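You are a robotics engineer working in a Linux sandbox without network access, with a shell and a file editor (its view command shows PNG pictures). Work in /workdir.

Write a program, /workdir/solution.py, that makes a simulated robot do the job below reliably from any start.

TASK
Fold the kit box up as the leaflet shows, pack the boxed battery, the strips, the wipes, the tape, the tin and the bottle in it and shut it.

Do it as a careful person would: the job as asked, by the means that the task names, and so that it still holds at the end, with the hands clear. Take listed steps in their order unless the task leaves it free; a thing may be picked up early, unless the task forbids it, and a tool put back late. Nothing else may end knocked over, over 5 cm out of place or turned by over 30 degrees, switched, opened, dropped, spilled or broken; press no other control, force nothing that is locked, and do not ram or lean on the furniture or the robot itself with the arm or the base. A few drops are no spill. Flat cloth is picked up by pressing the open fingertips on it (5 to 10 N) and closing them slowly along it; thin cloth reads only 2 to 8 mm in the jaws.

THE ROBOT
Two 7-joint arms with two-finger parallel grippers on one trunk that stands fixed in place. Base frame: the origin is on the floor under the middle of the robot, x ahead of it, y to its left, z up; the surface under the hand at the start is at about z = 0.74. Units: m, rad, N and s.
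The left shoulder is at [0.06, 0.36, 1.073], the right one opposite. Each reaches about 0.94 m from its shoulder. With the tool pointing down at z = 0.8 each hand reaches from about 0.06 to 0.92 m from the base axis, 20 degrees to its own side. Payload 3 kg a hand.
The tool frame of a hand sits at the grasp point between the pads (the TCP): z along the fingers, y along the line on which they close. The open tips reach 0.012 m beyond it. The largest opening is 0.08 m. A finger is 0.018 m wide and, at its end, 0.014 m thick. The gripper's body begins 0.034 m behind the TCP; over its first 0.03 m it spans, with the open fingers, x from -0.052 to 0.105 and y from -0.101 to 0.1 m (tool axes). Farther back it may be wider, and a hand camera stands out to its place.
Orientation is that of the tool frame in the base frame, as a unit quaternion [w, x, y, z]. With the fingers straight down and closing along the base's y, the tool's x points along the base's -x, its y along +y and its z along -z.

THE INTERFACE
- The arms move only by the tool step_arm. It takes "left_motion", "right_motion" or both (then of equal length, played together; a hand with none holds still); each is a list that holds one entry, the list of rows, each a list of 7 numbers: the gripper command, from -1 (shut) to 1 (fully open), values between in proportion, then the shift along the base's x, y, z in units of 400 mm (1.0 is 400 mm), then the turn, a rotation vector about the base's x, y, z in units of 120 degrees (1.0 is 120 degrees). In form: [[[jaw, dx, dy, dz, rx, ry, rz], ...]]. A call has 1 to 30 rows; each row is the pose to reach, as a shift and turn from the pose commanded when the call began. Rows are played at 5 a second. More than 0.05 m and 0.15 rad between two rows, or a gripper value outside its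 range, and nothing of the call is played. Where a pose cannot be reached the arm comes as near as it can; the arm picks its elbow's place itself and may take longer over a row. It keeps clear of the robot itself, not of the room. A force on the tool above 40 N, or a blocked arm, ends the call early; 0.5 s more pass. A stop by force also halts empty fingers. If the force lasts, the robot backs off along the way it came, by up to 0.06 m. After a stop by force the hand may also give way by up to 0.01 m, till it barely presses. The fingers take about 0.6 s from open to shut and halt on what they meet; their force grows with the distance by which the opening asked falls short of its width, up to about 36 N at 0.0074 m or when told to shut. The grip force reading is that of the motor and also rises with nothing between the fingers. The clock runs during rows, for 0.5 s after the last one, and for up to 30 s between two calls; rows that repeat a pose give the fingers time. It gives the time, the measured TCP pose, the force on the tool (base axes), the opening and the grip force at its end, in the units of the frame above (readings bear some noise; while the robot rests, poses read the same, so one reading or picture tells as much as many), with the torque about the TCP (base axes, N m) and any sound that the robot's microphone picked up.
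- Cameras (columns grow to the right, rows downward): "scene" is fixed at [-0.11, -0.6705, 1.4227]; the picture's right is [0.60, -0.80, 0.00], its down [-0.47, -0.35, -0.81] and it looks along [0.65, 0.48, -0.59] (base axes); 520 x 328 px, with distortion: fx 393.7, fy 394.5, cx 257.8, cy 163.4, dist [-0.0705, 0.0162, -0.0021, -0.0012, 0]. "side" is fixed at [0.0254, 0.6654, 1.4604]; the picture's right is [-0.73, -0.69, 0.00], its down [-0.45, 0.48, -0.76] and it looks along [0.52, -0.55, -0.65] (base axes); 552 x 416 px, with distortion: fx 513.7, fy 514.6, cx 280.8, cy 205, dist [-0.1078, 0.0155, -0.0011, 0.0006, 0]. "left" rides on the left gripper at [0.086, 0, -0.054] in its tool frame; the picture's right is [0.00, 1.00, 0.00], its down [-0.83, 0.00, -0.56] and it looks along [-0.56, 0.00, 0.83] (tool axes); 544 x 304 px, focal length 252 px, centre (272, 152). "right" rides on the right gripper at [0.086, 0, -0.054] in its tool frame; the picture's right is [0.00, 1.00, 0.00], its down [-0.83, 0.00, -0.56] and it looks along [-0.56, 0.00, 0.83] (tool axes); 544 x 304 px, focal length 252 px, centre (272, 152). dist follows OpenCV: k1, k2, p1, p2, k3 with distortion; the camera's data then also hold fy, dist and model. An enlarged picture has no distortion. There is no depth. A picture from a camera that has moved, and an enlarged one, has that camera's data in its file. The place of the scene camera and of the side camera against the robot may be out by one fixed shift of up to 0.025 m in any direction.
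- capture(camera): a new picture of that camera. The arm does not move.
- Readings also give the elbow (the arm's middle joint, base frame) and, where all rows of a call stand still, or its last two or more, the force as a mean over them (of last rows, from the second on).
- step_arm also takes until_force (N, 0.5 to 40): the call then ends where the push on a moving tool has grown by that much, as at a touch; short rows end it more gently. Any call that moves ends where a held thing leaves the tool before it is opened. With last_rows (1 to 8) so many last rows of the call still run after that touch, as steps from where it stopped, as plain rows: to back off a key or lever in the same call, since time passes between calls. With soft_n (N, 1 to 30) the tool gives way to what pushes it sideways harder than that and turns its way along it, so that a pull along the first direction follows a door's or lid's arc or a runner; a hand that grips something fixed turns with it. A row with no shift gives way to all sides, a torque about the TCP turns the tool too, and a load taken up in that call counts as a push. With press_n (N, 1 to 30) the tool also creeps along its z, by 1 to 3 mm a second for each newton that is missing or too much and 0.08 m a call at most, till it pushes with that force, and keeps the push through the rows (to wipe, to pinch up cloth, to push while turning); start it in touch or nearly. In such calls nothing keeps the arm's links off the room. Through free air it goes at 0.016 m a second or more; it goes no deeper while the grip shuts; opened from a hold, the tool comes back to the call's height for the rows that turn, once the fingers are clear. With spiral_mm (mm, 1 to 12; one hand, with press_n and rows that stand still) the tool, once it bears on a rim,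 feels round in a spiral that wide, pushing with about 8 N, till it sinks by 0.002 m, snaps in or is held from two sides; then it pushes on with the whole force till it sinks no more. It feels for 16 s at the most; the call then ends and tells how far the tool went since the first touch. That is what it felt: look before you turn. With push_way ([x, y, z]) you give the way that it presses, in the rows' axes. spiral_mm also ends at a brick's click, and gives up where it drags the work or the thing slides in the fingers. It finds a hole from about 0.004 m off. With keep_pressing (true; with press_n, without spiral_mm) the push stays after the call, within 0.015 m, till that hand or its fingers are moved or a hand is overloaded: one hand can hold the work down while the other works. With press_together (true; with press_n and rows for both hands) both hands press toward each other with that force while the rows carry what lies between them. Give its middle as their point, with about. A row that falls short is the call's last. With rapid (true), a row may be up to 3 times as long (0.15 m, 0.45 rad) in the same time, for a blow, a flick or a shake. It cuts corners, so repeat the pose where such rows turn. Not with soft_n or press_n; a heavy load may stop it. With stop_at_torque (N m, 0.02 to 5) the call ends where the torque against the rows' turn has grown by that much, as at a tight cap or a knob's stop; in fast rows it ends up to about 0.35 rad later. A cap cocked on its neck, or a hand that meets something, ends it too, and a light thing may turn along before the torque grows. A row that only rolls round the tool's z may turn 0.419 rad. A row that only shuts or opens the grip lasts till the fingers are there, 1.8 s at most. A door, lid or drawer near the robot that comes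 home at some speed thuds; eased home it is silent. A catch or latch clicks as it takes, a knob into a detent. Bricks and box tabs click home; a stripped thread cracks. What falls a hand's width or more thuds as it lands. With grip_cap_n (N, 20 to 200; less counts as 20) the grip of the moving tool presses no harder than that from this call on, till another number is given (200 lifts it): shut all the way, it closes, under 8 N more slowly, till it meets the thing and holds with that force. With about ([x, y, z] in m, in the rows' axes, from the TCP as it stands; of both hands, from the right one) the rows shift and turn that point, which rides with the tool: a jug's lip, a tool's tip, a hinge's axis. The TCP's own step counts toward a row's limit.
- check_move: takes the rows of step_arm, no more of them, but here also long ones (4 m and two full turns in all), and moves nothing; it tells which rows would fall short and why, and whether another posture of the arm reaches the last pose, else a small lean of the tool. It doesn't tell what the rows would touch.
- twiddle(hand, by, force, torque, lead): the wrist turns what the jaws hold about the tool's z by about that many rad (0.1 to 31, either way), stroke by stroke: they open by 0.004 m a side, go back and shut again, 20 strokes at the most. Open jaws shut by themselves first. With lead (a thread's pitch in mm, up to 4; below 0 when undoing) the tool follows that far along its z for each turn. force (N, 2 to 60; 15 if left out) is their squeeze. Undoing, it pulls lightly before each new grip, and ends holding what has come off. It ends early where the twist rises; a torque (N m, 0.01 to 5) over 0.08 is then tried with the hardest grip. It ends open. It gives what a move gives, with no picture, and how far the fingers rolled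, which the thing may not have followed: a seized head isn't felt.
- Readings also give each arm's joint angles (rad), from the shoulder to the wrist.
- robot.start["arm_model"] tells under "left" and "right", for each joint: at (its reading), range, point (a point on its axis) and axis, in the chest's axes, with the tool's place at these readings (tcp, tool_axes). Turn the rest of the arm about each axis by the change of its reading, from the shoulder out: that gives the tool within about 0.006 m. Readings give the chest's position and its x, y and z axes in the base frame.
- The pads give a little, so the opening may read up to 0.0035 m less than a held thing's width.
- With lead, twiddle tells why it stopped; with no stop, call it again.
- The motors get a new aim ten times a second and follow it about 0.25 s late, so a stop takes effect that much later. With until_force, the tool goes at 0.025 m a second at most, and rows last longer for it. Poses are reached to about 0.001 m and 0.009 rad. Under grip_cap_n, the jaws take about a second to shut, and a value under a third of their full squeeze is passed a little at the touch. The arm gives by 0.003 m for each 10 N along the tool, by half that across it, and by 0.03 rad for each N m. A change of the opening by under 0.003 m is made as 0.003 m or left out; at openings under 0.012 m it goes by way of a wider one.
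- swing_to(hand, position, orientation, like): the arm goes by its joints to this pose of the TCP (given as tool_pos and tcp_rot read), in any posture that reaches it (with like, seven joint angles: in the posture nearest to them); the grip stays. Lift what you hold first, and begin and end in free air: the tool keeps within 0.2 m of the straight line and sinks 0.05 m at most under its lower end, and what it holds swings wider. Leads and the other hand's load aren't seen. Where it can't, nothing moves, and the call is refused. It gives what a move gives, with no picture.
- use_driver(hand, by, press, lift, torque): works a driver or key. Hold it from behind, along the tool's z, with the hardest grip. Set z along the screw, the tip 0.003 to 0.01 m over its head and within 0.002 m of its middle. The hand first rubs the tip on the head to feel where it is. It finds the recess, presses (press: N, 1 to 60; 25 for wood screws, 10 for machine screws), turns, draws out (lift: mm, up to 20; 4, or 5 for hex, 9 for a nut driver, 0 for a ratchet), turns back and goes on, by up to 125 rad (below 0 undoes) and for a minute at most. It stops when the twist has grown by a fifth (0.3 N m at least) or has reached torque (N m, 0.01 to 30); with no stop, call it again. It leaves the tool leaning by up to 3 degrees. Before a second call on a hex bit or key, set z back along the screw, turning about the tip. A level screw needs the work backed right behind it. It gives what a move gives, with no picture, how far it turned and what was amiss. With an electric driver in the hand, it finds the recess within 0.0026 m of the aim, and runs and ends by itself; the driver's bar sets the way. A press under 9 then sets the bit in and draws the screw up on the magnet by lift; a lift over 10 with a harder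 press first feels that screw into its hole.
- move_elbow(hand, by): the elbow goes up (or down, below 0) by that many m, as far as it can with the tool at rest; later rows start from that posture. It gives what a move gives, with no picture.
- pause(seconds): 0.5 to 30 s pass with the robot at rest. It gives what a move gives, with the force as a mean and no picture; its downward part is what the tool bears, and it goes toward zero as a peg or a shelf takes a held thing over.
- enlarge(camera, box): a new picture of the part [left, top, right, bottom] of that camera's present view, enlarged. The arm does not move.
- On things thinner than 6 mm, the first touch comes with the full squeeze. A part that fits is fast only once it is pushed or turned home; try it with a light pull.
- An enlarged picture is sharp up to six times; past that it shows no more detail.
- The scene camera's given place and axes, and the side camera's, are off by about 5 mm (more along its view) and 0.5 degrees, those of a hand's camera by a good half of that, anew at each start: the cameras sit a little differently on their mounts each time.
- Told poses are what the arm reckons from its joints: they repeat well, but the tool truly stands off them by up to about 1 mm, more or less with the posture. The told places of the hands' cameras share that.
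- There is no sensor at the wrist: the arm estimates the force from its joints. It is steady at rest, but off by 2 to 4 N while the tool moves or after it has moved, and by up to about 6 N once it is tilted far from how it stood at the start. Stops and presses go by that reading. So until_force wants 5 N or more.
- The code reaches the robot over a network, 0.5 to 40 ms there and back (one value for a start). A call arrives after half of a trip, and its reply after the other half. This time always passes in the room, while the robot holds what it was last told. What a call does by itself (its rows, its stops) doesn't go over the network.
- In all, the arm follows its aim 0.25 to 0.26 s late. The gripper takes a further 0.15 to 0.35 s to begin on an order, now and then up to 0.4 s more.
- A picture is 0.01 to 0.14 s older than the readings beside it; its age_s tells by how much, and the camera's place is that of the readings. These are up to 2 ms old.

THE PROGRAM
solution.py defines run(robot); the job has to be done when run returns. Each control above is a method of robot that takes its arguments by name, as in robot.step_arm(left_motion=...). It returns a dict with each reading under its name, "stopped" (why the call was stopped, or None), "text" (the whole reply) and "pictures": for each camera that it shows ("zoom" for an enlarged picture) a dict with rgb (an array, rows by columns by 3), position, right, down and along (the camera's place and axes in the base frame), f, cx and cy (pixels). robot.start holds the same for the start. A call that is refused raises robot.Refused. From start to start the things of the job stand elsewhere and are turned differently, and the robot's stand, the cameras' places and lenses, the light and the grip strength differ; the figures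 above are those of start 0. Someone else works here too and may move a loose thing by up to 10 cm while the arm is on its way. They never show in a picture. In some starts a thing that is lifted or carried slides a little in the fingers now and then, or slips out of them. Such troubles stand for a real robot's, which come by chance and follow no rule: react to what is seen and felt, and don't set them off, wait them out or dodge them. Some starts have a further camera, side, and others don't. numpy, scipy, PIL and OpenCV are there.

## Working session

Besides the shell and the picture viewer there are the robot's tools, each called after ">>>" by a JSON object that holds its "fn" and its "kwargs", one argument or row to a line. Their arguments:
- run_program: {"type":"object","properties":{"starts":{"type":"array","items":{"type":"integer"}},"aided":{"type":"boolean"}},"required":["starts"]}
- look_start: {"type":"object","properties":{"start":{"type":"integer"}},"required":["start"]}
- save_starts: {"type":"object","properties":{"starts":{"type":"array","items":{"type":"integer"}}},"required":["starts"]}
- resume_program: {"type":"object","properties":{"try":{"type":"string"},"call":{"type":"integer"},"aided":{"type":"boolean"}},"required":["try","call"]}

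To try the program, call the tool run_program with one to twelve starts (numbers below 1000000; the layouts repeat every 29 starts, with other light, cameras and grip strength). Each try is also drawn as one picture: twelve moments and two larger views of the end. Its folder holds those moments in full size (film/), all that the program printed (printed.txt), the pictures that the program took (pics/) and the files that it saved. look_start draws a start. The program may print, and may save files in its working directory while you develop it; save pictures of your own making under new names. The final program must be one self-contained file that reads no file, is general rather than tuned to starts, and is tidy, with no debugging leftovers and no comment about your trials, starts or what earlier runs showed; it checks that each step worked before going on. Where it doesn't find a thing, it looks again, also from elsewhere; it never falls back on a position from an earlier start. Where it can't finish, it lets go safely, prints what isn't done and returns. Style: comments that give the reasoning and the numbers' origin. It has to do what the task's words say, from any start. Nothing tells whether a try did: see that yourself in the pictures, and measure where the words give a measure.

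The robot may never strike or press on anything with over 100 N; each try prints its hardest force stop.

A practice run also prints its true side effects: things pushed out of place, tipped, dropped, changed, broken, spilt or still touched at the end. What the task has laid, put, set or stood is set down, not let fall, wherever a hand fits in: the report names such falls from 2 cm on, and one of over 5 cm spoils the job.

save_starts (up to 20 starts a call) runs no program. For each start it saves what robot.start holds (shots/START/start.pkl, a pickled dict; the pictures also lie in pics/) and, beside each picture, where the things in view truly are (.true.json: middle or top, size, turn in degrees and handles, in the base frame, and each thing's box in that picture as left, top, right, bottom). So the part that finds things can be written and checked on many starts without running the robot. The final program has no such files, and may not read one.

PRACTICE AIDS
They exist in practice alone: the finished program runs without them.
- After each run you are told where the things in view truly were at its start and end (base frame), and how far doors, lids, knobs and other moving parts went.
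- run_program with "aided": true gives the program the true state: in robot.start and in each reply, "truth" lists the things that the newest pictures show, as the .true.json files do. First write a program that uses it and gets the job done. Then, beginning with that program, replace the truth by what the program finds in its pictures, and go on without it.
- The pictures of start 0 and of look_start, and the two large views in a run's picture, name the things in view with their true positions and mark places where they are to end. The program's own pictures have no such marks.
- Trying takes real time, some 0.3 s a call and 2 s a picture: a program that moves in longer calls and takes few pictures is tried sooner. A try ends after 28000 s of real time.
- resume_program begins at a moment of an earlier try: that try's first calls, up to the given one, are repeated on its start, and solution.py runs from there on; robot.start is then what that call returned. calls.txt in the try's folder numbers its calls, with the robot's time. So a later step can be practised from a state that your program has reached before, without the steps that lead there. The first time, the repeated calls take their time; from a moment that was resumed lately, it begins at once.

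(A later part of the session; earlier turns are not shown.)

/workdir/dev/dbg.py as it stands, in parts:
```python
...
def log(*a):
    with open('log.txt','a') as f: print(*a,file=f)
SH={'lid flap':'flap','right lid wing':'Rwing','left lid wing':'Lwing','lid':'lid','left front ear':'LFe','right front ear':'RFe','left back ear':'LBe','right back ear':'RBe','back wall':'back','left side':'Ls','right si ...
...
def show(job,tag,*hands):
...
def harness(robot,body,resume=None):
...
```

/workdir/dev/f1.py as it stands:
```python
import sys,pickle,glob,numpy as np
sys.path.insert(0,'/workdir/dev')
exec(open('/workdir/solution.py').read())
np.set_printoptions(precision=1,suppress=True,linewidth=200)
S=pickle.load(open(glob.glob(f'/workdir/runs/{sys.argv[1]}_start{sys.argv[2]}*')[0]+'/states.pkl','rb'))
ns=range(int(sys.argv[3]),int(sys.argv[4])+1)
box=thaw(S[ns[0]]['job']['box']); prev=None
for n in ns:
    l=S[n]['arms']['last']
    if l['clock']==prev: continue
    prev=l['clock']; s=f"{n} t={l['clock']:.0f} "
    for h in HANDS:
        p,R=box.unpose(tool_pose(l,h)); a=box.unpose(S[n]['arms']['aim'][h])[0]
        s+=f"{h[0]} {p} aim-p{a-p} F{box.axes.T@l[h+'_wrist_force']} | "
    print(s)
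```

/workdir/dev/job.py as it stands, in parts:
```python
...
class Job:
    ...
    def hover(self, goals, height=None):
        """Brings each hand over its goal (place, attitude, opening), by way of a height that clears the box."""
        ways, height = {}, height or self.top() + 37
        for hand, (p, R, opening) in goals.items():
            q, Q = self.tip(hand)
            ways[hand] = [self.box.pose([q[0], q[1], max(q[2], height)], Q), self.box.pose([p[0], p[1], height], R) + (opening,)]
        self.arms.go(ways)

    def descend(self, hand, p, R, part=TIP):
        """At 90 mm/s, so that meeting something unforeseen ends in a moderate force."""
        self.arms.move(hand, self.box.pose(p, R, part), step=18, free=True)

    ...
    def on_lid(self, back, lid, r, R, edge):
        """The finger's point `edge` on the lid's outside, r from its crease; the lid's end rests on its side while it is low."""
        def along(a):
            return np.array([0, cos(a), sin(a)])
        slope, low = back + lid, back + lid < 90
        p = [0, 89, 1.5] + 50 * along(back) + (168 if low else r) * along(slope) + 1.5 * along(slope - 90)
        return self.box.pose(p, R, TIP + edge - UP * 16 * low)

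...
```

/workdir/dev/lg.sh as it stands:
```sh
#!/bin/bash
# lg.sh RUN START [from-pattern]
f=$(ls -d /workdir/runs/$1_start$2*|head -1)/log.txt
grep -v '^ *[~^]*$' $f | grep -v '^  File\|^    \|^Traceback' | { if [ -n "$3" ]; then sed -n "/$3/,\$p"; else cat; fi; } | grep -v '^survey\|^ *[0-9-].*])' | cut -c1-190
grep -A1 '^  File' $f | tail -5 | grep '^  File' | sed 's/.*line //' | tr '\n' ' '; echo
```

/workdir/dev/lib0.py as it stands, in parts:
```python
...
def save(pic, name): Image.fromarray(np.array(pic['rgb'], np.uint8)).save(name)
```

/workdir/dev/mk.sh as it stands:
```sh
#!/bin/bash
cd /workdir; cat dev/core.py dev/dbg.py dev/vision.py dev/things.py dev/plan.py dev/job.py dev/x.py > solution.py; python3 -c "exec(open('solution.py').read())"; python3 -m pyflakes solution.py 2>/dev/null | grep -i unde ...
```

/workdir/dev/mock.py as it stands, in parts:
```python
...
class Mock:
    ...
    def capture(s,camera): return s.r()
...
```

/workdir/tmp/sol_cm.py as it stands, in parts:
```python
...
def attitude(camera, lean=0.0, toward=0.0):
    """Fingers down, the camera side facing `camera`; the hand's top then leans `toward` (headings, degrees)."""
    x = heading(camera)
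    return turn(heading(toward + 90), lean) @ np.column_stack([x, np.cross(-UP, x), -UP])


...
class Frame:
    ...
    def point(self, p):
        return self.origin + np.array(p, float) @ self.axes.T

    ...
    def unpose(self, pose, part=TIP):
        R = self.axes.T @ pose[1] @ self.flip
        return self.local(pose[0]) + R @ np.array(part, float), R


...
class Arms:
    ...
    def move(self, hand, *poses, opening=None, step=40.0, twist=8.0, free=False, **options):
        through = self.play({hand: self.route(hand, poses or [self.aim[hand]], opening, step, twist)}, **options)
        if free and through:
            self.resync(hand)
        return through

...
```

```bash
cd /workdir; for s in 126 120 94 100 93 105; do echo "######## $s"; dev/lg.sh 068 $s | grep  'UPSET\|STOP\|reach\|short\|^==== [a-z ]*#' | cut -c1-170 | awk '/^====/{h=$0;next}{if(h){print h;h=""};print}' ; done
```

```text
######## 126
==== near side #17 t=22
   #35 STOP stopped in row 4 (left hand): the force on the tool passed its limit at 40 N (the readings are from after the stop); the commanded pose is now the measured on
!!!! UPSET Upset('stopped in row 4 (left hand): the force on the tool passed its limit at 40 N (the readings are from aft ['fold_side', 'fold_panel', 'press', 'move', 'pl
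==== far side #68 t=102
!!!! UPSET Upset('the tin is not between the fingers') ['make_room', 'put_aside', 'pick']
==== front #280 t=478
   #324 STOP stopped in row 29 (left hand): the held thing left the tool; the commanded pose is now the measured one
==== back #416 t=718
!!!! UPSET Upset('the back wall did not come up') ['fold_back']
######## 120
==== front #152 t=288
   #165 STOP stopped in row 3 (right hand): the force on the tool passed its limit at 40 N (the readings are from after the stop); the commanded pose is now the measured 
!!!! UPSET Upset('the front wall did not come up') ['fold_front']
==== front #175 t=322
   #224 STOP stopped in row 29 (right hand): the held thing left the tool; the commanded pose is now the measured one
==== back #316 t=572
!!!! UPSET Upset('the back wall did not come up') ['fold_back']
######## 94
==== front #134 t=260
!!!! UPSET Upset('the front wall did not come up') ['fold_front']
==== back #298 t=550
!!!! UPSET Upset('the back wall did not come up') ['fold_back']
==== bottle #467 t=854
   #476 STOP stopped in row 4 (right hand): the held thing left the tool; the commanded pose is now the measured one
!!!! UPSET Upset('stopped in row 4 (right hand): the held thing left the tool; the commanded pose is now the measured one ['pack', 'set_down', 'travel', 'go', 'play']
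==== lid #505 t=906
   #513 STOP stopped in row 9 (left hand): the force on the tool passed its limit at 54 N (the readings are from after the stop); the commanded pose is now the measured o
!!!! UPSET Upset('stopped in row 9 (left hand): the force on the tool passed its limit at 54 N (the readings are from aft ['shut', 'move', 'play']
==== lid #513 t=926
   #526 STOP stopped in row 9 (left hand): the force on the tool passed its limit at 50 N (the readings are from after the stop); the commanded pose is now the measured o
!!!! UPSET Upset('stopped in row 9 (left hand): the force on the tool passed its limit at 50 N (the readings are from aft ['shut', 'move', 'play']
######## 100
==== near side #17 t=23
   #35 STOP stopped in row 11 (left hand): the force on the tool passed its limit at 40 N (the readings are from after the stop); the commanded pose is now the measured o
!!!! UPSET Upset('stopped in row 11 (left hand): the force on the tool passed its limit at 40 N (the readings are from af ['fold_side', 'fold_panel', 'press', 'move', 'pl
==== front #157 t=302
!!!! UPSET Upset('the front wall did not come up') ['fold_front']
==== far wing #293 t=537
!!!! UPSET Upset('the far wing did not come up') ['fold_wing', 'fold_panel']
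==== back #333 t=607
!!!! UPSET Upset('the back wall did not come up') ['fold_back']
==== back #369 t=689
!!!! UPSET Upset('the back wall did not come up') ['fold_back']
==== lid #557 t=1016
   #565 STOP stopped in row 12 (right hand): the force on the tool passed its limit at 54 N (the readings are from after the stop); the commanded pose is now the measured
!!!! UPSET Upset('stopped in row 12 (right hand): the force on the tool passed its limit at 54 N (the readings are from a ['shut', 'move', 'play']
==== lid #565 t=1036
   #578 STOP stopped in row 8 (right hand): the force on the tool passed its limit at 57 N (the readings are from after the stop); the commanded pose is now the measured 
!!!! UPSET Upset('stopped in row 8 (right hand): the force on the tool passed its limit at 57 N (the readings are from af ['shut', 'move', 'play']
==== lid #578 t=1063
   #591 STOP stopped in row 7 (right hand): the force on the tool passed its limit at 53 N (the readings are from after the stop); the commanded pose is now the measured 
!!!! UPSET Upset('stopped in row 7 (right hand): the force on the tool passed its limit at 53 N (the readings are from af ['shut', 'move', 'play']
==== lid #591 t=1090
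   #604 STOP stopped in row 6 (right hand): the force on the tool passed its limit at 50 N (the readings are from after the stop); the commanded pose is now the measured 
!!!! UPSET Upset('stopped in row 6 (right hand): the force on the tool passed its limit at 50 N (the readings are from af ['shut', 'move', 'play']
==== lid #604 t=1116
   #617 STOP stopped in row 6 (right hand): the force on the tool passed its limit at 54 N (the readings are from after the stop); the commanded pose is now the measured 
!!!! UPSET Upset('stopped in row 6 (right hand): the force on the tool passed its limit at 54 N (the readings are from af ['shut', 'move', 'play']
==== lid #617 t=1142
   #630 STOP stopped in row 6 (right hand): the force on the tool passed its limit at 57 N (the readings are from after the stop); the commanded pose is now the measured 
!!!! UPSET Upset('stopped in row 6 (right hand): the force on the tool passed its limit at 57 N (the readings are from af ['shut', 'move', 'play']
######## 93
==== near side #17 t=22
   #34 STOP stopped in row 3 (left hand): the force on the tool passed its limit at 40 N (the readings are from after the stop); the commanded pose is now the measured on
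!!!! UPSET Upset('stopped in row 3 (left hand): the force on the tool passed its limit at 40 N (the readings are from aft ['fold_side', 'fold_panel', 'meet_edge', 'press'
==== near side #34 t=43
   #58 STOP stopped in row 8 (left hand): the force on the tool passed its limit at 40 N (the readings are from after the stop); the commanded pose is now the measured on
!!!! UPSET Upset('stopped in row 8 (left hand): the force on the tool passed its limit at 40 N (the readings are from aft ['fold_side', 'fold_panel', 'press', 'move', 'pl
==== back #316 t=559
!!!! UPSET Upset('there is no room to take the bottle') ['make_room', 'put_aside', 'pick']
==== back #316 t=559
!!!! UPSET Upset('there is no room to take the bottle') ['make_room', 'put_aside', 'pick']
==== back #321 t=564
!!!! UPSET Upset('there is no room to take the bottle') ['make_room', 'put_aside', 'pick']
==== back #326 t=570
!!!! UPSET Upset('there is no room to take the bottle') ['make_room', 'put_aside', 'pick']
==== back #331 t=575
!!!! UPSET Upset('there is no room to take the bottle') ['make_room', 'put_aside', 'pick']
==== back #336 t=581
!!!! UPSET Upset('there is no room to take the bottle') ['make_room', 'put_aside', 'pick']
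######## 105
==== survey #0 t=0
!!!! UPSET Upset('the blank is not seen at one place in all the pictures') ['survey']
==== survey #12 t=11
!!!! UPSET Upset('the blank is not seen at one place in all the pictures') ['survey']
==== survey #27 t=30
!!!! UPSET Upset('the blank is not seen at one place in all the pictures') ['survey']
==== survey #42 t=49
!!!! UPSET Upset('the blank is not seen at one place in all the pictures') ['survey']
==== survey #57 t=67
!!!! UPSET Upset('the blank is not seen at one place in all the pictures') ['survey']
==== survey #72 t=86
!!!! UPSET Upset('the blank is not seen at one place in all the pictures') ['survey']
```

```bash
cd /workdir; for s in 126 120 94 100; do echo "######## $s"; dev/lg.sh 068 $s '==== back' | sed '/==== battery/,$d' | grep -v 'check\|^plan' | cut -c1-200; done
```

```text
######## 126
==== back #416 t=718
#424 tucked ear: t=732 r(76.9,55.1,26.7) F(-1,1,-0) op0.0 l(-0.3,-85.7,30.8) F(-0,-1,1) op9.4 RBe=161
#427 left ear: t=740 r(51.3,102.0,67.2) F(0,0,-1) op0.0 l(-0.4,-85.8,31.0) F(-1,-1,0) op9.4 off(-2,0,-0d,tilt0) RBe=96
#430 tucked ear: t=746 r(-78.2,55.1,27.0) F(1,2,1) op0.0 l(0.1,-85.9,30.7) F(-1,-2,1) op9.4 LBe=159
#433 left ear: t=754 r(-51.9,101.5,67.3) F(0,-1,-0) op0.0 l(0.4,-85.9,30.6) F(1,-2,1) op9.4 LBe=95
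#436 pinched: t=761 r(-0.4,311.8,21.0) F(1,1,2) op2.5 l(0.1,-85.9,30.6) F(-1,-2,1) op9.4 
#441 clear: t=774 r(0.0,268.8,164.4) F(0,1,-0) op49.7 
#445 up: t=788 r(0.1,67.2,200.1) F(3,2,0) op0.0 
#452 inspect share 0.91 +-0.4 moved [0.4, 0.1],0.3 err [1.0, -0.2],0.2 inner=92/87 top=88/92 near wing=96/89 back=14 lid=13/14
!!!! UPSET Upset('the back wall did not come up') ['fold_back']
==== back #452 t=799
#457 inspect share 0.92 +-0.4 moved [-0.2, -0.1],-0.1 err [0.8, -0.3],0.1 inner=92/87 top=88/92 near wing=96/89
#465 tucked ear: t=819 r(80.9,53.6,26.6) F(-1,0,-0) op0.0 l(0.4,-85.5,29.7) F(-2,-2,-0) op9.4 inner=88 RBe=167 back=13
#468 left ear: t=828 r(51.2,101.8,67.7) F(0,-0,-1) op0.0 l(0.3,-85.6,29.8) F(-2,-2,0) op9.4 RBe=100
#471 tucked ear: t=834 r(-81.1,54.0,26.7) F(3,-0,2) op0.0 l(0.0,-85.5,29.9) F(-2,-2,-1) op9.4 off(-2,0,0d,tilt0) LBe=164
#474 left ear: t=843 r(-51.8,101.5,67.4) F(2,0,-0) op0.0 l(0.0,-85.6,29.9) F(-2,-3,-1) op9.4 off(-2,0,0d,tilt0) LBe=98 Lwing=94
#479 up: t=860 r(-0.3,68.3,199.2) F(1,3,0) op0.0 off(-2,0,0d,tilt0) lid=52
#486 inspect share 0.95 +-0.4 moved [0.0, -0.3],-0.2 err [0.6, -0.7],-0.0 inner=92/88 near wing=96/89 back=24 lid=22/23
######## 120
==== back #316 t=572
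#324 tucked ear: t=586 l(76.6,55.2,26.4) F(-2,-0,-1) op0.0 r(0.2,-85.1,29.9) F(-0,-0,0) op9.5 LBe=158
#327 left ear: t=595 l(50.3,101.7,67.8) F(1,-2,-2) op0.0 r(0.1,-85.2,30.0) F(0,-0,0) op9.5 LBe=94
#330 tucked ear: t=600 l(-78.6,56.1,25.6) F(1,-1,-0) op0.0 r(-0.1,-85.3,29.9) F(-1,-0,0) op9.4 RBe=162
#333 left ear: t=609 l(-52.2,101.7,66.9) F(-0,-2,-2) op0.0 r(-0.1,-85.4,29.9) F(-1,0,-0) op9.5 RBe=96
#336 pinched: t=616 l(-1.0,312.6,20.7) F(0,-2,1) op2.9 r(0.0,-85.4,29.9) F(0,0,0) op9.5 inner=89 Rwing=94
#341 clear: t=629 l(-0.6,269.0,163.4) F(1,-1,-3) op49.7 
#345 up: t=643 l(-0.5,67.9,199.7) F(2,-2,-2) op0.0 
#352 inspect share 0.93 +-0.5 moved [0.2, 0.8],0.2 err [1.0, 0.7],0.0 near wing=96/89 back=14 lid=12/13
!!!! UPSET Upset('the back wall did not come up') ['fold_back']
==== back #352 t=654
#357 inspect share 0.94 +-0.5 moved [0.1, -0.2],-0.0 err [1.2, 0.5],-0.0 near wing=96/89
#365 tucked ear: t=675 l(80.8,54.3,27.2) F(-3,-2,-2) op0.0 r(0.2,-86.0,29.8) F(1,1,0) op9.5 LBe=165 back=13
#368 left ear: t=683 l(51.3,102.6,67.9) F(2,-2,-1) op0.0 r(0.1,-86.0,30.0) F(0,0,0) op9.5 LBe=99
#371 tucked ear: t=690 l(-81.2,54.6,27.0) F(3,-1,-2) op0.0 r(-0.0,-85.9,29.8) F(0,0,0) op9.4 RBe=164
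#374 left ear: t=699 l(-51.9,102.2,67.9) F(-0,-1,-1) op0.0 r(0.1,-85.9,29.8) F(1,1,1) op9.4 RBe=98
#379 up: t=716 l(-0.1,68.7,200.4) F(0,-1,-1) op0.0 lid=49
#386 inspect share 0.98 +-0.5 moved [-0.0, 0.2],0.0 err [1.0, 0.5],0.2 near wing=96/89 back=26 lid=19/21
######## 94
==== back #298 t=550
#306 tucked ear: t=565 l(76.5,55.0,26.5) F(1,1,0) op0.0 r(0.1,-85.8,29.6) F(-2,1,2) op9.6 LBe=160
#309 left ear: t=574 l(50.8,100.9,68.0) F(2,-2,-2) op0.0 r(-0.1,-85.8,29.6) F(-1,0,0) op9.6 LBe=96
#312 tucked ear: t=579 l(-77.9,54.6,26.4) F(3,-0,-1) op0.0 r(-0.2,-85.8,29.6) F(-2,0,1) op9.6 off(-2,-0,0d,tilt0) RBe=158
#315 left ear: t=588 l(-51.6,100.9,66.7) F(2,-2,-1) op0.0 r(-0.1,-86.0,29.7) F(-1,1,1) op9.6 RBe=95
#318 pinched: t=595 l(-0.9,311.8,20.3) F(3,3,1) op2.6 r(-0.0,-86.4,29.6) F(-2,-2,2) op9.6 flap=76
#323 clear: t=608 l(-0.2,268.9,164.3) F(-0,1,-2) op49.6 flap=74
#327 up: t=621 l(0.2,67.2,200.6) F(1,1,1) op0.0 
#334 inspect share 0.98 +-0.5 moved [-0.7, 1.6],-0.2 err [0.3, 1.0],-0.1 top=88/92 inner=92/87 near wing=96/88 back=15 lid=13/15
!!!! UPSET Upset('the back wall did not come up') ['fold_back']
==== back #334 t=633
#339 inspect share 0.98 +-0.4 moved [0.2, -0.3],-0.1 err [0.5, 0.7],-0.1 top=88/92 inner=92/87 near wing=96/88
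#347 tucked ear: t=654 l(80.8,54.4,26.4) F(-1,1,-1) op0.0 r(-0.1,-85.5,29.6) F(-2,1,2) op9.6 inner=88 LBe=167 back=13
#350 left ear: t=662 l(52.1,101.6,67.8) F(2,-1,-1) op0.0 r(-0.2,-85.5,29.8) F(-3,-0,1) op9.6 LBe=99
#353 tucked ear: t=669 l(-81.2,53.9,26.8) F(4,0,-0) op0.0 r(-0.3,-85.5,29.6) F(-2,0,1) op9.6 RBe=166
#356 left ear: t=678 l(-51.7,101.8,68.0) F(2,-1,0) op0.0 r(-0.2,-85.5,29.6) F(-1,2,3) op9.6 RBe=100 Rwing=93
#361 up: t=695 l(0.4,68.5,200.0) F(-1,2,1) op0.0 lid=54
#368 inspect share 0.98 +-0.5 moved [-0.2, 0.8],0.3 err [-0.2, 0.6],-0.2 top=88/91 inner=92/88 near wing=96/88 back=24 lid=24/24
######## 100
==== back #333 t=607
#341 tucked ear: t=621 r(77.3,54.8,26.5) F(-3,0,-2) op0.0 l(0.2,-85.2,30.0) F(1,1,0) op9.6 RBe=160
#344 left ear: t=629 r(50.9,101.2,67.0) F(-2,-1,-2) op0.0 l(0.1,-85.3,30.0) F(0,0,-0) op9.6 RBe=95
#347 tucked ear: t=635 r(-78.1,54.9,26.5) F(1,0,-1) op0.0 l(0.0,-85.3,30.0) F(-0,0,-0) op9.6 LBe=159
#350 left ear: t=643 r(-52.1,101.7,66.9) F(-2,-0,-2) op0.0 l(0.1,-85.3,30.2) F(-0,1,-1) op9.6 LBe=94
#353 pinched: t=652 r(-0.7,311.8,20.2) F(-1,2,-1) op2.9 l(0.1,-86.0,30.0) F(-0,-2,-0) op9.6 
#358 clear: t=664 r(-0.5,268.2,162.7) F(-0,0,-1) op50.4 inner=89
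#362 up: t=678 r(-1.0,67.5,200.1) F(0,1,-0) op0.0 
#369 inspect share 0.95 +-0.4 moved [-0.4, -0.2],0.2 err [-0.7, -0.8],0.0 inner=92/89 near wing=96/89 back=13 lid=17/16
!!!! UPSET Upset('the back wall did not come up') ['fold_back']
==== back #369 t=689
#374 inspect share 0.94 +-0.4 moved [0.3, -0.1],0.0 err [-0.5, -0.9],0.1 inner=92/89 near wing=96/89
#382 tucked ear: t=710 r(80.8,54.7,26.5) F(-4,-1,-1) op0.0 l(0.2,-86.2,29.7) F(-1,2,0) op9.6 RBe=165 back=13
#385 left ear: t=719 r(51.1,102.4,67.3) F(-1,-0,-2) op0.0 l(-0.4,-86.2,29.7) F(-0,1,0) op9.6 RBe=99
#388 tucked ear: t=726 r(-81.4,54.4,26.7) F(1,0,-1) op0.0 l(-0.3,-86.1,29.8) F(-2,0,0) op9.6 LBe=165
#391 left ear: t=734 r(-52.6,102.3,68.0) F(0,-1,-2) op0.0 l(-0.2,-86.1,29.8) F(-1,-0,0) op9.6 LBe=98 Lwing=94
#396 up: t=752 r(0.4,68.3,200.5) F(1,2,-1) op0.0 lid=56
#403 inspect share 0.96 +-0.5 moved [-0.0, -0.4],-0.2 err [-0.6, -0.5],-0.0 near wing=96/89 back=17 lid=24/25
!!!! UPSET Upset('the back wall did not come up') ['fold_back']
==== back #403 t=763
#408 inspect share 0.96 +-0.4 moved [-0.0, -0.0],0.0 err [-0.7, -0.6],-0.0 near wing=96/89
#416 tucked ear: t=785 r(84.7,53.3,26.9) F(-4,0,-1) op0.0 l(0.7,-86.1,30.4) F(1,0,-0) op9.4 off(2,0,-0d,tilt0) top=90 inner=91 RBe=172 back=16
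#419 left ear: t=793 r(51.6,102.2,66.7) F(-1,-0,-3) op0.0 l(-0.4,-86.4,30.3) F(-1,1,-1) op9.4 RBe=103
#422 tucked ear: t=801 r(-84.4,53.2,26.5) F(2,0,-1) op0.0 l(-0.4,-86.3,30.3) F(-1,2,-1) op9.6 LBe=169
#425 left ear: t=809 r(-51.0,102.0,66.6) F(-1,-1,-2) op0.0 l(-0.4,-86.3,30.3) F(-1,1,-1) op9.6 LBe=101
#430 up: t=826 r(0.4,68.4,200.7) F(0,1,-0) op0.0 lid=61
#437 inspect share 0.95 +-0.4 moved [-0.9, -0.5],0.0 err [-0.5, -0.7],0.0 near wing=96/89 back=12 lid=28/29
```

```bash
cd /workdir; ls runs | tail -42 | tr '\n' ' '; for d in runs/04[4-8]* runs/06[2-7]*; do f=$d/log.txt; [ -f $f ] && grep -q 'back=' $f && { echo "## $d"; grep 'back=\| lid=' $f | cut -c1-170 | sed 's/share.*err//' | head -8; }; done
```

```text
052_start58 052_start61 052_start62 052_start80 053_start62 054_start62 055_start58 055_start61 055_start62 055_start80 056_start58 056_start61 056_start62 056_start80 057_start58 057_start61 057_start62 057_start80 058_start29 059_start29 060_start29 061_start29 062_start58 062_start61 062_start62 062_start80 063_start80 064_start80 065_start80 066_start87 066_start89 066_start91 066_start97 067_start29 068_start100 068_start105 068_start109 068_start116 068_start120 068_start126 068_start93 068_start94 ## runs/045_start16
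#249 set: t=471 l(-40.5,-26.0,10.9) F(0,-0,1) op48 B=586,15,741,-180,0 inner=95 Ls=89 front=89 top=84 LBe=87 back=30 Rs=89 RBe=87
#263 set: t=494 r(-4.7,40.7,9.9) F(-1,-1,0) op39 B=586,15,741,-180,0 back=30 LBe=87 RBe=87 Ls=89 Rs=89 inner=95 front=89 top=84
#277 set: t=516 l(49.0,4.7,10.6) F(-0,-1,2) op45 B=586,15,741,-180,0 Rs=89 RBe=87 inner=95 front=89 top=84 back=30 LBe=87 Ls=89
#293 set: t=542 r(52.8,-46.3,10.7) F(-1,-0,-1) op44 B=586,15,741,-180,0 inner=95 front=89 Rs=89 top=84 RBe=87 back=30 Ls=89 LBe=87
#307 set: t=564 l(53.6,53.9,10.5) F(-0,-0,1) op39 B=586,15,741,-180,0 RBe=87 Rs=89 back=30 LBe=87 inner=95 top=84 front=89 flap=77
#316 gripped: t=579 r(-158.4,348.1,6.8) F(-1,-2,-1) op29 B=586,15,741,-180,0 Lwing=96 top=84 flap=77 front=89 inner=95 LBe=87 back=30
#321 set: t=588 r(-60.5,40.3,10.1) F(-1,-0,-1) op29 B=586,15,741,-180,0 LBe=87 Ls=89 back=30 inner=95 front=89 top=84 RBe=87 Rs=89
## runs/047_start16
#339 slope 60: t=612 r(1.0,209.9,165.8) F(-1,0,1) op0 B=586,15,741,-180,0 top=84.1 flap=78.9 inner=95.0 front=89.7 lid=2.8 Rwing=94.2 Lwing=96.2 Ls=89.0
#340 slope 75: t=613 r(0.8,161.5,190.6) F(-2,0,-0) op0 B=586,15,741,-180,0 top=84.1 flap=78.9 inner=95.0 front=89.8 lid=4.9 Rwing=94.2 Lwing=96.2 Ls=89.0
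#341 slope 88: t=614 r(0.4,115.0,201.3) F(-1,0,-1) op0 B=586,15,741,-180,0 top=84.1 flap=78.9 inner=95.0 front=89.8 lid=6.2 Rwing=94.2 Lwing=96.2 Ls=89.0
#342 lid 12: t=616 r(0.9,75.9,198.8) F(-2,1,-0) op0 l(-1.3,-79.5,59.6) F(1,-2,21) op0 B=587,15,742,-180,0 top=84.1 flap=78.9 inner=95.0 front=89.8 lid=10.0 Rwing=94.2 Lwi
#343 lid 25: t=617 r(0.6,42.7,188.6) F(-4,2,-2) op0 l(-1.3,-79.5,59.6) F(1,-2,21) op0 B=587,15,742,-180,0 top=84.1 inner=95.0 front=89.9 flap=78.9 lid=23.1 Rwing=94.2 Lwi
#344 lid 38: t=618 r(0.2,13.1,171.2) F(-2,1,-1) op0 l(-1.3,-79.5,59.6) F(1,-1,21) op0 B=587,15,742,-180,0 top=84.1 inner=95.0 front=89.8 flap=78.9 lid=36.2 Rwing=94.2 Lwi
#345 lid 50: t=619 r(1.4,-10.1,150.1) F(-2,1,-1) op0 l(-1.3,-79.1,59.7) F(2,-1,21) op0 B=587,15,741,-180,0 top=84.1 inner=95.0 front=90.0 flap=78.9 lid=48.4 Rwing=94.2 Lw
#349 lid 52: t=623 r(1.0,-3.6,139.9) F(-4,0,-1) op20 B=589,26,741,-178,0 lid=48.9 flap=78.8 top=84.2 front=89.4 inner=94.9 Rwing=94.2 Lwing=96.1 back=90.5
## runs/048_start16
#338 slope 60: t=610 r(0.1,210.0,166.1) F(-1,2,0) op0 B=586,15,741,-180,0 top=84.0 front=89.5 inner=95.2 flap=79.0 lid=2.7 Rwing=94.2 Lwing=96.2 Ls=89.0
#339 slope 75: t=611 r(-0.6,160.9,191.4) F(-2,-0,0) op0 B=586,15,741,-180,0 top=84.0 front=89.5 inner=95.2 flap=79.0 lid=4.8 Lwing=96.2 Rwing=94.2 Ls=89.0
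#340 slope 88: t=613 r(-0.3,115.5,201.0) F(-3,0,-2) op0 B=586,15,742,-180,0 top=84.0 front=89.5 inner=95.2 flap=79.0 lid=6.0 Lwing=96.2 Rwing=94.2 Ls=89.0
#341 lid 12: t=614 r(-0.5,76.0,198.6) F(-1,0,-2) op0 l(-0.5,-97.5,39.1) F(-1,0,-0) op0 B=586,15,742,-180,0 top=84.0 front=89.5 inner=95.2 flap=79.0 lid=9.7 Lwing=96.2 Rwi
#342 lid 25: t=615 r(0.2,43.1,189.1) F(-1,1,0) op0 l(-0.4,-97.7,39.1) F(-1,0,-0) op0 B=586,15,742,-180,0 top=84.0 front=89.5 inner=95.2 flap=79.0 lid=22.7 Lwing=96.2 Rwin
#343 lid 38: t=616 r(-0.0,13.4,171.3) F(-2,2,-1) op0 l(-0.4,-97.6,39.2) F(-1,0,0) op0 B=586,15,742,-180,0 top=84.0 front=89.5 inner=95.2 flap=79.0 lid=36.1 Lwing=96.2 Rwi
#344 lid 50: t=617 r(-0.6,-9.7,150.9) F(-2,1,-2) op0 l(-0.3,-97.7,39.3) F(-0,1,0) op0 B=586,15,742,-180,0 top=84.0 front=89.5 inner=95.2 flap=79.0 lid=47.9 Lwing=96.2 Rwi
#345 lid 52: t=619 r(-0.2,-3.7,140.0) F(-2,-0,-0) op20 B=586,15,741,-180,0 top=83.9 front=89.5 inner=95.3 lid=51.6 flap=78.9 Lwing=96.2 Rwing=94.2 Ls=89.0
## runs/062_start61
#292 inspect  [0.5, -0.6],0.6 near side=81/89 near front ear=86/90 top=88/83 inner=91/96 near wing=110/89 back=14 lid=12/13
#304 set: t=568 l(-39.7,-26.1,10.0) F(-0,-1,-0) op47.6 back=13
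#349 gripped: t=635 r(-88.4,378.0,6.9) F(-1,1,1) op43.5 lid=13
#401 over: t=721 r(-0.6,-10.4,150.2) F(-2,1,1) op0.6 l(-0.2,-97.7,38.3) F(1,0,2) op0.0 off(1,1,-0d,tilt0) lid=50
#402 straddle: t=727 r(-0.9,55.6,60.6) F(-1,2,-1) op79.5 l(-0.2,-97.9,38.3) F(0,-1,1) op0.0 lid=71 back=90
#405 tucked: t=734 l(0.3,-84.6,58.0) F(0,-1,2) op0.0 r(-0.7,55.7,60.2) F(-1,1,-1) op79.7 flap=99 lid=78 back=88
#406 follow: t=735 r(-0.6,54.7,56.8) F(-2,3,1) op79.7 l(0.3,-84.6,57.9) F(0,-1,2) op0.0 lid=80
#409 pressed: t=743 l(-0.4,-58.5,57.1) F(1,2,2) op0.0 r(-0.4,54.1,56.1) F(-1,2,-1) op79.7 flap=88 lid=92
## runs/066_start89
#353 inspect  [-0.4, -0.9],-0.0 near wing=96/90 back=14 lid=15/15
#365 set: t=669 l(-40.4,-26.1,10.7) F(-1,0,-1) op47.5 off(0,2,-0d,tilt0) back=13
#375 gripped: t=684 r(-128.3,375.7,6.6) F(-1,2,1) op38.9 off(0,2,-0d,tilt0) lid=15
#466 over: t=830 r(-0.5,-11.3,151.5) F(-0,2,4) op0.0 l(-0.3,-97.1,38.9) F(1,-0,-0) op0.0 off(1,2,0d,tilt0) lid=60 Lwing=92
#467 straddle: t=835 r(-0.6,55.3,61.1) F(-1,2,1) op79.9 l(-0.3,-97.2,38.9) F(-0,0,-1) op0.0 lid=71 back=90
#470 tucked: t=843 l(0.1,-84.2,57.8) F(-1,-1,1) op0.0 r(-0.8,56.1,61.1) F(-0,4,4) op79.9 flap=99 lid=73 back=89
#471 follow: t=844 r(-0.5,54.1,56.9) F(-1,4,1) op79.9 l(0.2,-84.3,58.0) F(1,-2,-0) op0.0 lid=79
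#474 pressed: t=852 l(0.1,-57.6,57.6) F(1,-0,3) op0.0 r(-0.6,53.6,56.8) F(-1,2,1) op79.9 flap=90 lid=90
## runs/066_start91
#343 up: t=616 l(-1.5,67.7,200.7) F(-2,-0,0) op0.0 lid=59
#350 inspect  [0.5, -0.9],0.2 inner=92/88 near wing=96/89 back=14 lid=26/27
#356 gripped: t=639 l(-4.9,497.8,7.1) F(-1,1,3) op47.5 lid=27
#363 set: t=650 l(-41.5,-26.3,9.9) F(-1,-1,2) op47.5 off(-1,2,-0d,tilt0) back=13
#467 inspect  [0.4, -1.7],-0.1 inner=92/89 flap=80/75 near wing=96/89 lid=22/24
#481 inspect  [1.1, -1.9],-0.0 flap=84/75 near wing=96/89 lid=26/27
#489 over: t=859 l(-0.1,-10.6,150.3) F(-0,-1,1) op0.0 r(-0.1,-97.5,38.7) F(-1,-1,0) op0.0 inner=89 flap=102 lid=66
#490 straddle: t=865 l(0.2,55.6,59.7) F(-2,-1,-1) op80.0 r(-0.2,-97.5,38.6) F(-0,-0,0) op0.0 back=16
```

```bash
cd /workdir; for s in 126 94; do echo "######## $s"; dev/lg.sh 068 $s '==== lid' | grep -v '^plan' | cut -c1-200; done; echo; dev/lg.sh 068 100 '==== lid' | head -12
```

```text
######## 126
==== lid #593 t=1034
#596 check share 0.85 +-0.9 moved [-0.8, -1.6],0.1 err [-0.2, -2.1],0.1
#601 over: t=1053 r(-0.1,-12.2,152.0) F(3,0,4) op0.0 l(-0.2,-96.7,38.7) F(-2,-1,-0) op0.0 off(0,2,0d,tilt0) lid=60
#602 straddle: t=1059 r(0.0,54.5,61.3) F(1,2,1) op79.8 l(-0.3,-96.7,38.7) F(-2,-1,0) op0.0 lid=71 back=91
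#605 tucked: t=1066 l(-0.4,-83.8,58.2) F(-2,-1,-1) op0.0 r(0.1,55.0,61.5) F(1,2,2) op80.0 flap=101
#606 follow: t=1067 r(-0.2,53.9,57.1) F(0,1,1) op79.8 l(-0.4,-84.1,58.3) F(-2,-2,-1) op0.0 lid=78
#608 off flap: t=1070 l(-0.4,-53.8,102.2) F(-1,0,-1) op0.0 r(-0.7,53.1,57.9) F(1,1,0) op80.0 flap=95 RBe=99
#609 pressed: t=1074 l(-0.2,-57.3,56.5) F(-2,-1,1) op0.0 r(-0.8,53.0,57.6) F(1,1,-0) op80.0 flap=89 lid=91
#617 inspect share 0.96 +-0.4 moved [0.5, 0.0],-0.1 err [0.4, -0.1],-0.0 far side=91 inner=92/88 near wing=96/91 lid=90/92
lid slope 180.5 0.99

######## 94
==== lid #505 t=906
#508 check share 0.88 +-1.0 moved [-0.7, -0.5],-0.0 err [-0.8, -0.1],-0.2
   #513 STOP stopped in row 9 (left hand): the force on the tool passed its limit at 54 N (the readings are from after the stop); the commanded pose is now the measured one
!!!! UPSET Upset('stopped in row 9 (left hand): the force on the tool passed its limit at 54 N (the readings are from aft ['shut', 'move', 'play']
==== lid #513 t=926
#518 inspect share 0.98 +-0.5 moved [-0.5, 0.2],-0.2 err [0.8, 1.0],-0.1 inner=92/88 flap=80/73 near wing=96/87 back=22 lid=21/22
lid slope 173.5 0.28
#521 check share 0.78 +-1.0 moved [-0.8, -0.3],-0.1 err [-0.0, 0.7],-0.3
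   #526 STOP stopped in row 9 (left hand): the force on the tool passed its limit at 50 N (the readings are from after the stop); the commanded pose is now the measured one
!!!! UPSET Upset('stopped in row 9 (left hand): the force on the tool passed its limit at 50 N (the readings are from aft ['shut', 'move', 'play']
==== lid #526 t=953
#531 inspect share 0.97 +-0.5 moved [-0.6, 3.0],0.1 err [0.2, 0.7],-0.2 inner=92/89 flap=83/73 near wing=96/86 far wing=93/90 back=26
lid slope 174.0 0.29
#534 check share 0.76 +-1.1 moved [-0.7, -0.7],-0.2 err [-0.5, -0.1],-0.4
#539 over: t=980 l(-0.1,-11.7,152.9) F(4,2,5) op0.0 r(-0.0,-98.2,39.2) F(-2,1,1) op0.0 lid=60
#540 straddle: t=986 l(-0.1,55.5,60.0) F(2,2,0) op79.9 r(0.0,-98.3,39.1) F(-4,1,0) op0.0 lid=70 back=91
#543 tucked: t=993 r(0.2,-85.0,58.2) F(-1,0,4) op0.0 l(-0.1,55.7,60.1) F(1,1,-1) op79.9 flap=99 lid=77 back=88
#544 follow: t=994 l(-0.4,54.7,58.5) F(3,3,3) op79.9 r(0.3,-85.3,57.3) F(-1,-0,2) op0.0 
#546 off flap: t=997 r(0.0,-54.6,101.9) F(-2,0,2) op0.0 l(-0.4,54.3,58.3) F(2,2,2) op79.9 flap=94 RBe=94 LBe=94
#547 pressed: t=1002 r(-0.5,-58.7,57.1) F(-2,0,3) op0.0 l(-0.2,53.9,56.5) F(2,1,0) op79.9 flap=88 lid=92
#555 inspect share 0.98 +-0.4 moved [0.4, -0.1],0.1 err [-0.0, 0.8],-0.1 far side=91 near wing=96/92
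lid slope 179.5 0.96


==== lid #557 t=1016
plan [542.  99.] 181 [] -9.6
#560 check share 0.84 +-0.8 moved [-0.9, -1.4],0.1 err [-1.0, -1.9],0.0
   #565 STOP stopped in row 12 (right hand): the force on the tool passed its limit at 54 N (the readings are from after the stop); the commanded pose is now the measured on
!!!! UPSET Upset('stopped in row 12 (right hand): the force on the tool passed its limit at 54 N (the readings are from a ['shut', 'move', 'play']
==== lid #565 t=1036
#570 inspect share 0.95 +-0.4 moved [-0.9, -0.3],0.3 err [0.1, -0.3],-0.3 flap=78/73 near wing=96/88 back=16 lid=25/25
lid slope 177.0 0.39
plan [544. 100.] 182 [] -9.6
#573 check share 0.85 +-1.0 moved [-0.3, -0.7],0.1 err [-0.2, -1.0],-0.3
   #578 STOP stopped in row 8 (right hand): the force on the tool passed its limit at 57 N (the readings are from after the stop); the commanded pose is now the measured one
!!!! UPSET Upset('stopped in row 8 (right hand): the force on the tool passed its limit at 57 N (the readings are from af ['shut', 'move', 'play']
```

```bash
cd /workdir; for r in 042 043 044 045; do echo "## $r"; grep -i 'lid=\|back=' runs/${r}_start16*/log.txt | grep -v 'set:\|gripped' | sed 's/B=[-0-9,]*//; s/ \(top\|inner\|front\|Ls\|Rs\|LFe\|RFe\)=[-0-9.]*//g' | cut -c1-170 | head -24; done; grep -n 'def raise_lid' -A42 dev/job_v1.py
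```

```text
## 042
#227 engaged: t=437 r(-0.6,313.1,3.8) F(-1,6,-0) op0 l(0.2,-89.0,30.0) F(-1,-4,0) op9  flap=101 lid=-2 Rwing=98 Lwing=95
#228 lifted: t=440 r(-0.5,279.4,108.4) F(-1,1,-1) op0 l(0.4,-87.6,29.9) F(0,-0,-0) op9  flap=98 lid=10 Rwing=98 Lwing=95
#229 slope 40: t=441 r(-0.3,271.5,122.2) F(-2,0,-1) op0  flap=98 lid=11 Rwing=98 Lwing=95
#230 slope 50: t=442 r(-0.1,245.5,150.2) F(-1,1,-0) op0  flap=98 lid=13 Rwing=98 Lwing=95
#231 slope 60: t=444 r(0.1,215.1,173.3) F(-1,-0,-2) op0  flap=98 lid=13 Rwing=98 Lwing=95
#232 slope 75: t=445 r(0.1,163.1,197.2) F(-0,1,-0) op0  flap=98 lid=13 Rwing=98 Lwing=95
#233 slope 88: t=447 r(-0.1,114.9,206.2) F(-0,1,-2) op0  flap=98 lid=12 Rwing=98 Lwing=95
#234 up: t=449 r(-0.2,67.3,200.2) F(-1,1,0) op0  flap=98 lid=11 Rwing=98 Lwing=95
#235 up: t=449 r(-0.2,67.3,200.2) F(-1,1,0) op0  flap=98 lid=11 Rwing=98 Lwing=95
#239 stop: t=457 l(-1.6,-100.2,54.5) F(-1,-1,2) op2 r(-0.2,67.6,200.3) F(0,1,1) op0  lid=6 flap=98 Rwing=98 Lwing=95 back=81
#240 lid 25: t=458 r(0.1,37.8,190.9) F(-1,1,-0) op0 l(-1.3,-100.5,54.6) F(-1,-1,1) op2  lid=8 flap=98 Rwing=98 Lwing=95 back=90
#241 lid 40: t=459 r(-0.0,4.5,171.2) F(-2,1,1) op0 l(-1.4,-101.2,55.0) F(-2,-3,1) op2  lid=28 flap=98 Rwing=98 Lwing=95 back=90
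#242 lid 50: t=460 r(-0.4,-15.4,152.5) F(-1,0,-0) op0 l(-1.4,-101.4,54.9) F(-2,-4,1) op2  lid=43 flap=98 Rwing=98 Lwing=95 back=90
#243 lid 60: t=462 r(-0.6,-30.0,134.1) F(-2,4,5) op0 l(-1.5,-102.5,54.5) F(-0,-6,1) op2  lid=56 flap=137 Rwing=98 Lwing=95 back=91 RBe=92
#246 lid 66: t=466 r(-0.4,-38.8,115.3) F(-1,1,1) op0  lid=46 flap=98 Rwing=98 Lwing=95 back=90 RBe=90 LBe=90
#247 lid 72: t=468 r(-0.4,-45.0,100.8) F(-2,0,0) op0  lid=56 flap=98 Rwing=98 back=90 Lwing=95 RBe=90 LBe=90
#248 lid 76: t=469 r(-0.2,-48.0,89.8) F(-1,0,1) op0  lid=63 flap=98 back=90 Rwing=98 Lwing=95 RBe=90 LBe=90
#249 lid 80: t=470 r(-0.1,-50.3,79.8) F(-2,-0,2) op0  lid=70 back=90 flap=98 Rwing=98 Lwing=95 RBe=90 LBe=90
#250 lid 84: t=471 r(-0.6,-51.6,69.9) F(-2,-1,1) op0  lid=78 back=90 flap=98 Rwing=98 Lwing=95 RBe=90 LBe=90
#251 lid 87: t=472 r(-0.4,-52.0,61.2) F(-1,-1,1) op0  lid=84 back=90 flap=98 Rwing=98 Lwing=95 RBe=90 LBe=90
#252 lid 90: t=473 r(-0.6,-52.7,53.9) F(-1,-1,1) op0  lid=89 back=90 flap=98 Rwing=98 RBe=90 Lwing=95 LBe=90
#253 lid 91: t=474 r(-0.5,-52.9,51.9) F(-1,-1,2) op0  lid=91 back=90 flap=98 Rwing=98 RBe=90 Lwing=95 LBe=90
#255 off 5: t=474 r(-0.4,-52.7,55.5) F(-1,-1,-1) op0  lid=88 back=90 flap=98 Rwing=98 Lwing=95 RBe=90 LBe=90
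#256 off 15: t=475 r(-0.7,-52.6,65.8) F(-2,0,1) op0  lid=81 back=90 flap=98 Rwing=98 Lwing=95 RBe=90 LBe=90
## 043
#254 start: t=474 r(2.8,17.9,51.8) F(-1,-1,2) op0  lid=90.7 back=90.5 flap=97.7 Rwing=97.6 RBe=90.0 Lwing=95.2 LBe=90.0
#255 moved: t=476 r(0.1,-65.5,60.9) F(-2,-1,2) op0  lid=85.6 flap=97.5 Rwing=97.5 Lwing=95.2 back=90.4
#256 down 54: t=477 r(-0.1,-65.3,54.3) F(-4,-1,1) op0  lid=89.6 flap=97.5 back=89.8 Rwing=97.5 Lwing=95.2
#257 down 51: t=478 r(-0.0,-65.5,51.5) F(-2,-1,0) op0  lid=91.3 flap=97.5 back=89.8 Rwing=97.5 Lwing=95.2
#258 down 49: t=479 r(-0.1,-65.5,50.3) F(-2,-1,1) op0  lid=92.1 flap=97.5 back=89.9 Rwing=97.5 Lwing=95.2
#259 down 47: t=480 r(-0.0,-65.6,49.6) F(-1,0,3) op0  lid=92.4 flap=97.5 back=90.0 Rwing=97.5 Lwing=95.2
#260 down 45: t=480 r(-0.0,-66.1,49.4) F(0,1,7) op0  lid=91.9 flap=98.1 back=90.5 Rwing=97.5 Lwing=95.2
#261 down 43: t=481 r(-0.0,-66.1,49.4) F(2,1,10) op0  lid=91.9 flap=98.1 back=90.5 Rwing=97.5 Lwing=95.2
#262 down 41: t=482 r(-0.2,-66.1,49.3) F(3,2,13) op0  lid=91.9 flap=98.2 back=90.5 Rwing=97.5 Lwing=95.2
#264 pressed: t=485 r(-0.2,-66.3,48.8) F(8,6,24) op0  lid=91.9 flap=98.6 back=90.6 Rwing=97.5 Lwing=95.2
#265 30 s: t=515 r(-2.2,-67.2,48.6) F(2,2,22) op0  lid=92.2 flap=103.5 back=90.5 Rwing=97.5 Lwing=95.1
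#266 off 52: t=516 r(-2.3,-67.0,49.0) F(-4,-2,7) op0  lid=92.4 flap=103.0 back=90.3 Lwing=95.1 Rwing=97.5
#267 off 56: t=517 r(-0.7,-65.7,49.2) F(-4,0,3) op0  lid=93.0 flap=101.3 back=89.6 Rwing=97.5 Lwing=95.1
#268 off 62: t=518 r(-0.5,-65.1,53.9) F(-3,-0,1) op0  lid=90.5 flap=97.7 Rwing=97.5 back=89.1 Lwing=95.1
#269 off 75: t=519 r(-0.5,-64.9,66.7) F(-3,-1,-1) op0  lid=84.3 flap=97.7 Rwing=97.5 Lwing=95.1 back=88.4
#270 off 100: t=520 r(-0.2,-65.3,92.1) F(-1,0,-0) op0  lid=74.9 flap=97.7 Rwing=97.5 Lwing=95.1 back=85.5
#271 off 150: t=523 r(-0.4,-65.0,142.2) F(-1,-0,-1) op0  flap=97.7 lid=60.1 Rwing=97.5 Lwing=95.1 back=81.5
#272 end: t=523  flap=97.7 lid=60.1 Rwing=97.5 Lwing=95.1 back=81.5
## 044
#217 raised: t=419 r(0.9,194.6,200.2) F(-3,2,1) op3  flap=65 lid=14 Rwing=94 Lwing=96
#219 eased: t=425 r(0.6,278.6,120.3) F(0,0,0) op3  flap=77 lid=2 Rwing=94 Lwing=96
#226 slope 35: t=436 r(0.2,269.8,100.7) F(-3,1,1) op0  flap=77 lid=4 Lwing=96 Rwing=94
#227 slope 45: t=438 r(0.1,247.7,131.4) F(-3,1,-2) op0  flap=77 lid=6 Rwing=94 Lwing=96
#228 slope 60: t=439 r(-0.8,208.0,168.2) F(-2,1,-3) op0  flap=77 lid=10 Rwing=94 Lwing=96
#229 slope 75: t=441 r(-0.4,159.8,192.0) F(-0,1,-3) op0  flap=77 lid=11 Rwing=94 Lwing=96
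#230 slope 88: t=442 r(0.0,113.8,202.5) F(-1,-0,-3) op0  flap=77 lid=10 Rwing=94 Lwing=96
#231 up: t=444 r(0.0,67.5,200.6) F(-1,-1,-2) op0  flap=77 lid=12 Rwing=94 Lwing=96
#232 up: t=444 r(0.0,67.5,200.6) F(-1,-1,-2) op0  flap=77 lid=11 Rwing=94 Lwing=96
## 045
195:    def raise_lid(self, hand, flap=77):
196-        arms, at = self.arms, self.box.pose
197-        pivot = np.array([0, 89, 1.5])
198-
199-        def grip(a):
200-            spin = turn([1, 0, 0], a)
201-            return at(pivot + spin @ [0, 218 + 20 * cos(flap), 20 * sin(flap)], turn([1, 0, 0], flap - 90 + min(a, 48)) @ attitude(0))
202-        self.over(hand, *self.box.unpose(grip(0)), 40)
203-        arms.move(hand, *[grip(0)] * 4, opening=0, grip_cap_n=20)
204-        show(self, 'pinched', hand)
205-        arms.move(hand, *[grip(a) for a in range(3, 58, 3)])
206-        show(self, 'raised', hand)
207-        arms.pause(3)
208-        arms.move(hand, *[grip(a) for a in range(54, 26, -3)])
209-        show(self, 'eased', hand)
210-        arms.move(hand, opening=50)
211-        show(self, 'open', hand)
212-        p, R = self.tip(hand)
213-        arms.move(hand, at(p - R[:, 2] * 45, R))
214-        show(self, 'clear', hand)
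215-
216-    def lid_pose(self, back, lid, r=152):
217-        way = lambda a: np.array([0, cos(a), sin(a)])
218-        hinge, slope = np.array([0, 89, 1.5]) + 50 * way(back), back + lid
219-        R = attitude(90, np.clip(60 - slope * 2 / 3, 0, 45), 90)
220-        if slope < 90:
221-            return self.box.pose(hinge + 168 * way(slope) + 1.5 * way(slope - 90), R, TIP - [9, 0, 16])
222-        return self.box.pose(hinge + r * way(slope) + 1.5 * way(slope - 90), R, TIP - [9, 0, 0])
223-
224-    def pack(self, hand, x, y, yaw, width, u, v, camera):
225-        arms, at = self.arms, self.box.pose
226-        p = self.box.local([x, y, 747])
227-        along = self.box.axes.T @ heading(yaw)
228-        a = np.degrees(np.arctan2(along[1], along[0]))
229-        a = (a - camera + 90) % 180 - 90 + camera
230-        R = attitude(a)
231-        self.over(hand, p + [0, 0, 30], R, width + 24, height=260 if hand == self.B else 130)
232-        arms.pause(0.5); f0 = arms.force(hand)
233-        arms.move(hand, at(p, R), step=10)
234-        arms.move(hand, opening=0, grip_cap_n=20)
235-        show(self, 'gripped', hand)
236-        arms.move(hand, at(p + [0, 0, 30], R), step=15, carrying=True)
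237-        arms.pause(0.5); log('weight', arms.force(hand) - f0)
```

```bash
cd /workdir
cat >> dev/dbg.py <<'E'
def zoom(job,name,centre,half=110,cam='scene'):
    pic=job.robot.capture(camera=cam)['pictures'][cam]
    q=np.column_stack([pic[k] for k in('right','down','along')]).T@(job.box.point(centre)-np.array(pic['position'])*1000)
    x,y=pic['cx']+pic['f']*q[0]/q[2],pic['cy']+pic['f']*q[1]/q[2]; h=half*pic['f']/q[2]
    z=job.robot.enlarge(camera=cam,box=[int(x-1.3*h),int(y-h),int(x+1.3*h),int(y+h)])['pictures']['zoom']
    Image.fromarray(np.uint8(z['rgb'])).save(name+'.png')
def allangles(job):
    log('    ',{SH[n[8:]]:(x['now'],x['n']) for n,x in job.robot.known.items() if 'now' in x and n.startswith('kit box') and x['n']>=job.robot.n-2})
E
cat > dev/x.py <<'E'
def body(j):
    self=j; arms,F,B=j.arms,j.F,j.B
    def lifting(slope, lid=8):
        return self.on_lid(slope - lid, lid, 152, attitude(90, np.clip(60 - slope * 2 / 3, 0, 45), 90), [-9, 0, 0])
    p, R = self.box.unpose(lifting(25))
    self.hover({B: (p + [0, 35, 0], R, 0)}, 200)
    self.descend(B, p + [0, 35, 0], R)
    j.robot.capture(camera='scene')
    for slope in (25,35,45,52,60,68,75,82,88,102):
        arms.move(B,lifting(slope,12 if slope>90 else 8),step=10)
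        show(j,f'slope {slope}',B,F); allangles(j)
        if slope in(45,75,102):
            for cam in ('scene','side'):
                with contextlib.suppress(j.robot.Refused): zoom(j,f'{cam}{slope}',[0,90,60],130,cam)
            allangles(j)
def run(robot): harness(robot,body,('068_start126',441))
E
bash dev/mk.sh; ls runs/068_start126/pics | head -8; grep -n '^44[0-2]' runs/068_start126/calls.txt | cut -c1-150
```

```text
02:45:59
000_left.json
000_left.png
000_right.json
000_right.png
000_scene.json
000_scene.png
000_side.json
000_side.png
440:440 773.1 s step_arm
441:441 774.0 s step_arm
442:442 777.7 s step_arm
```

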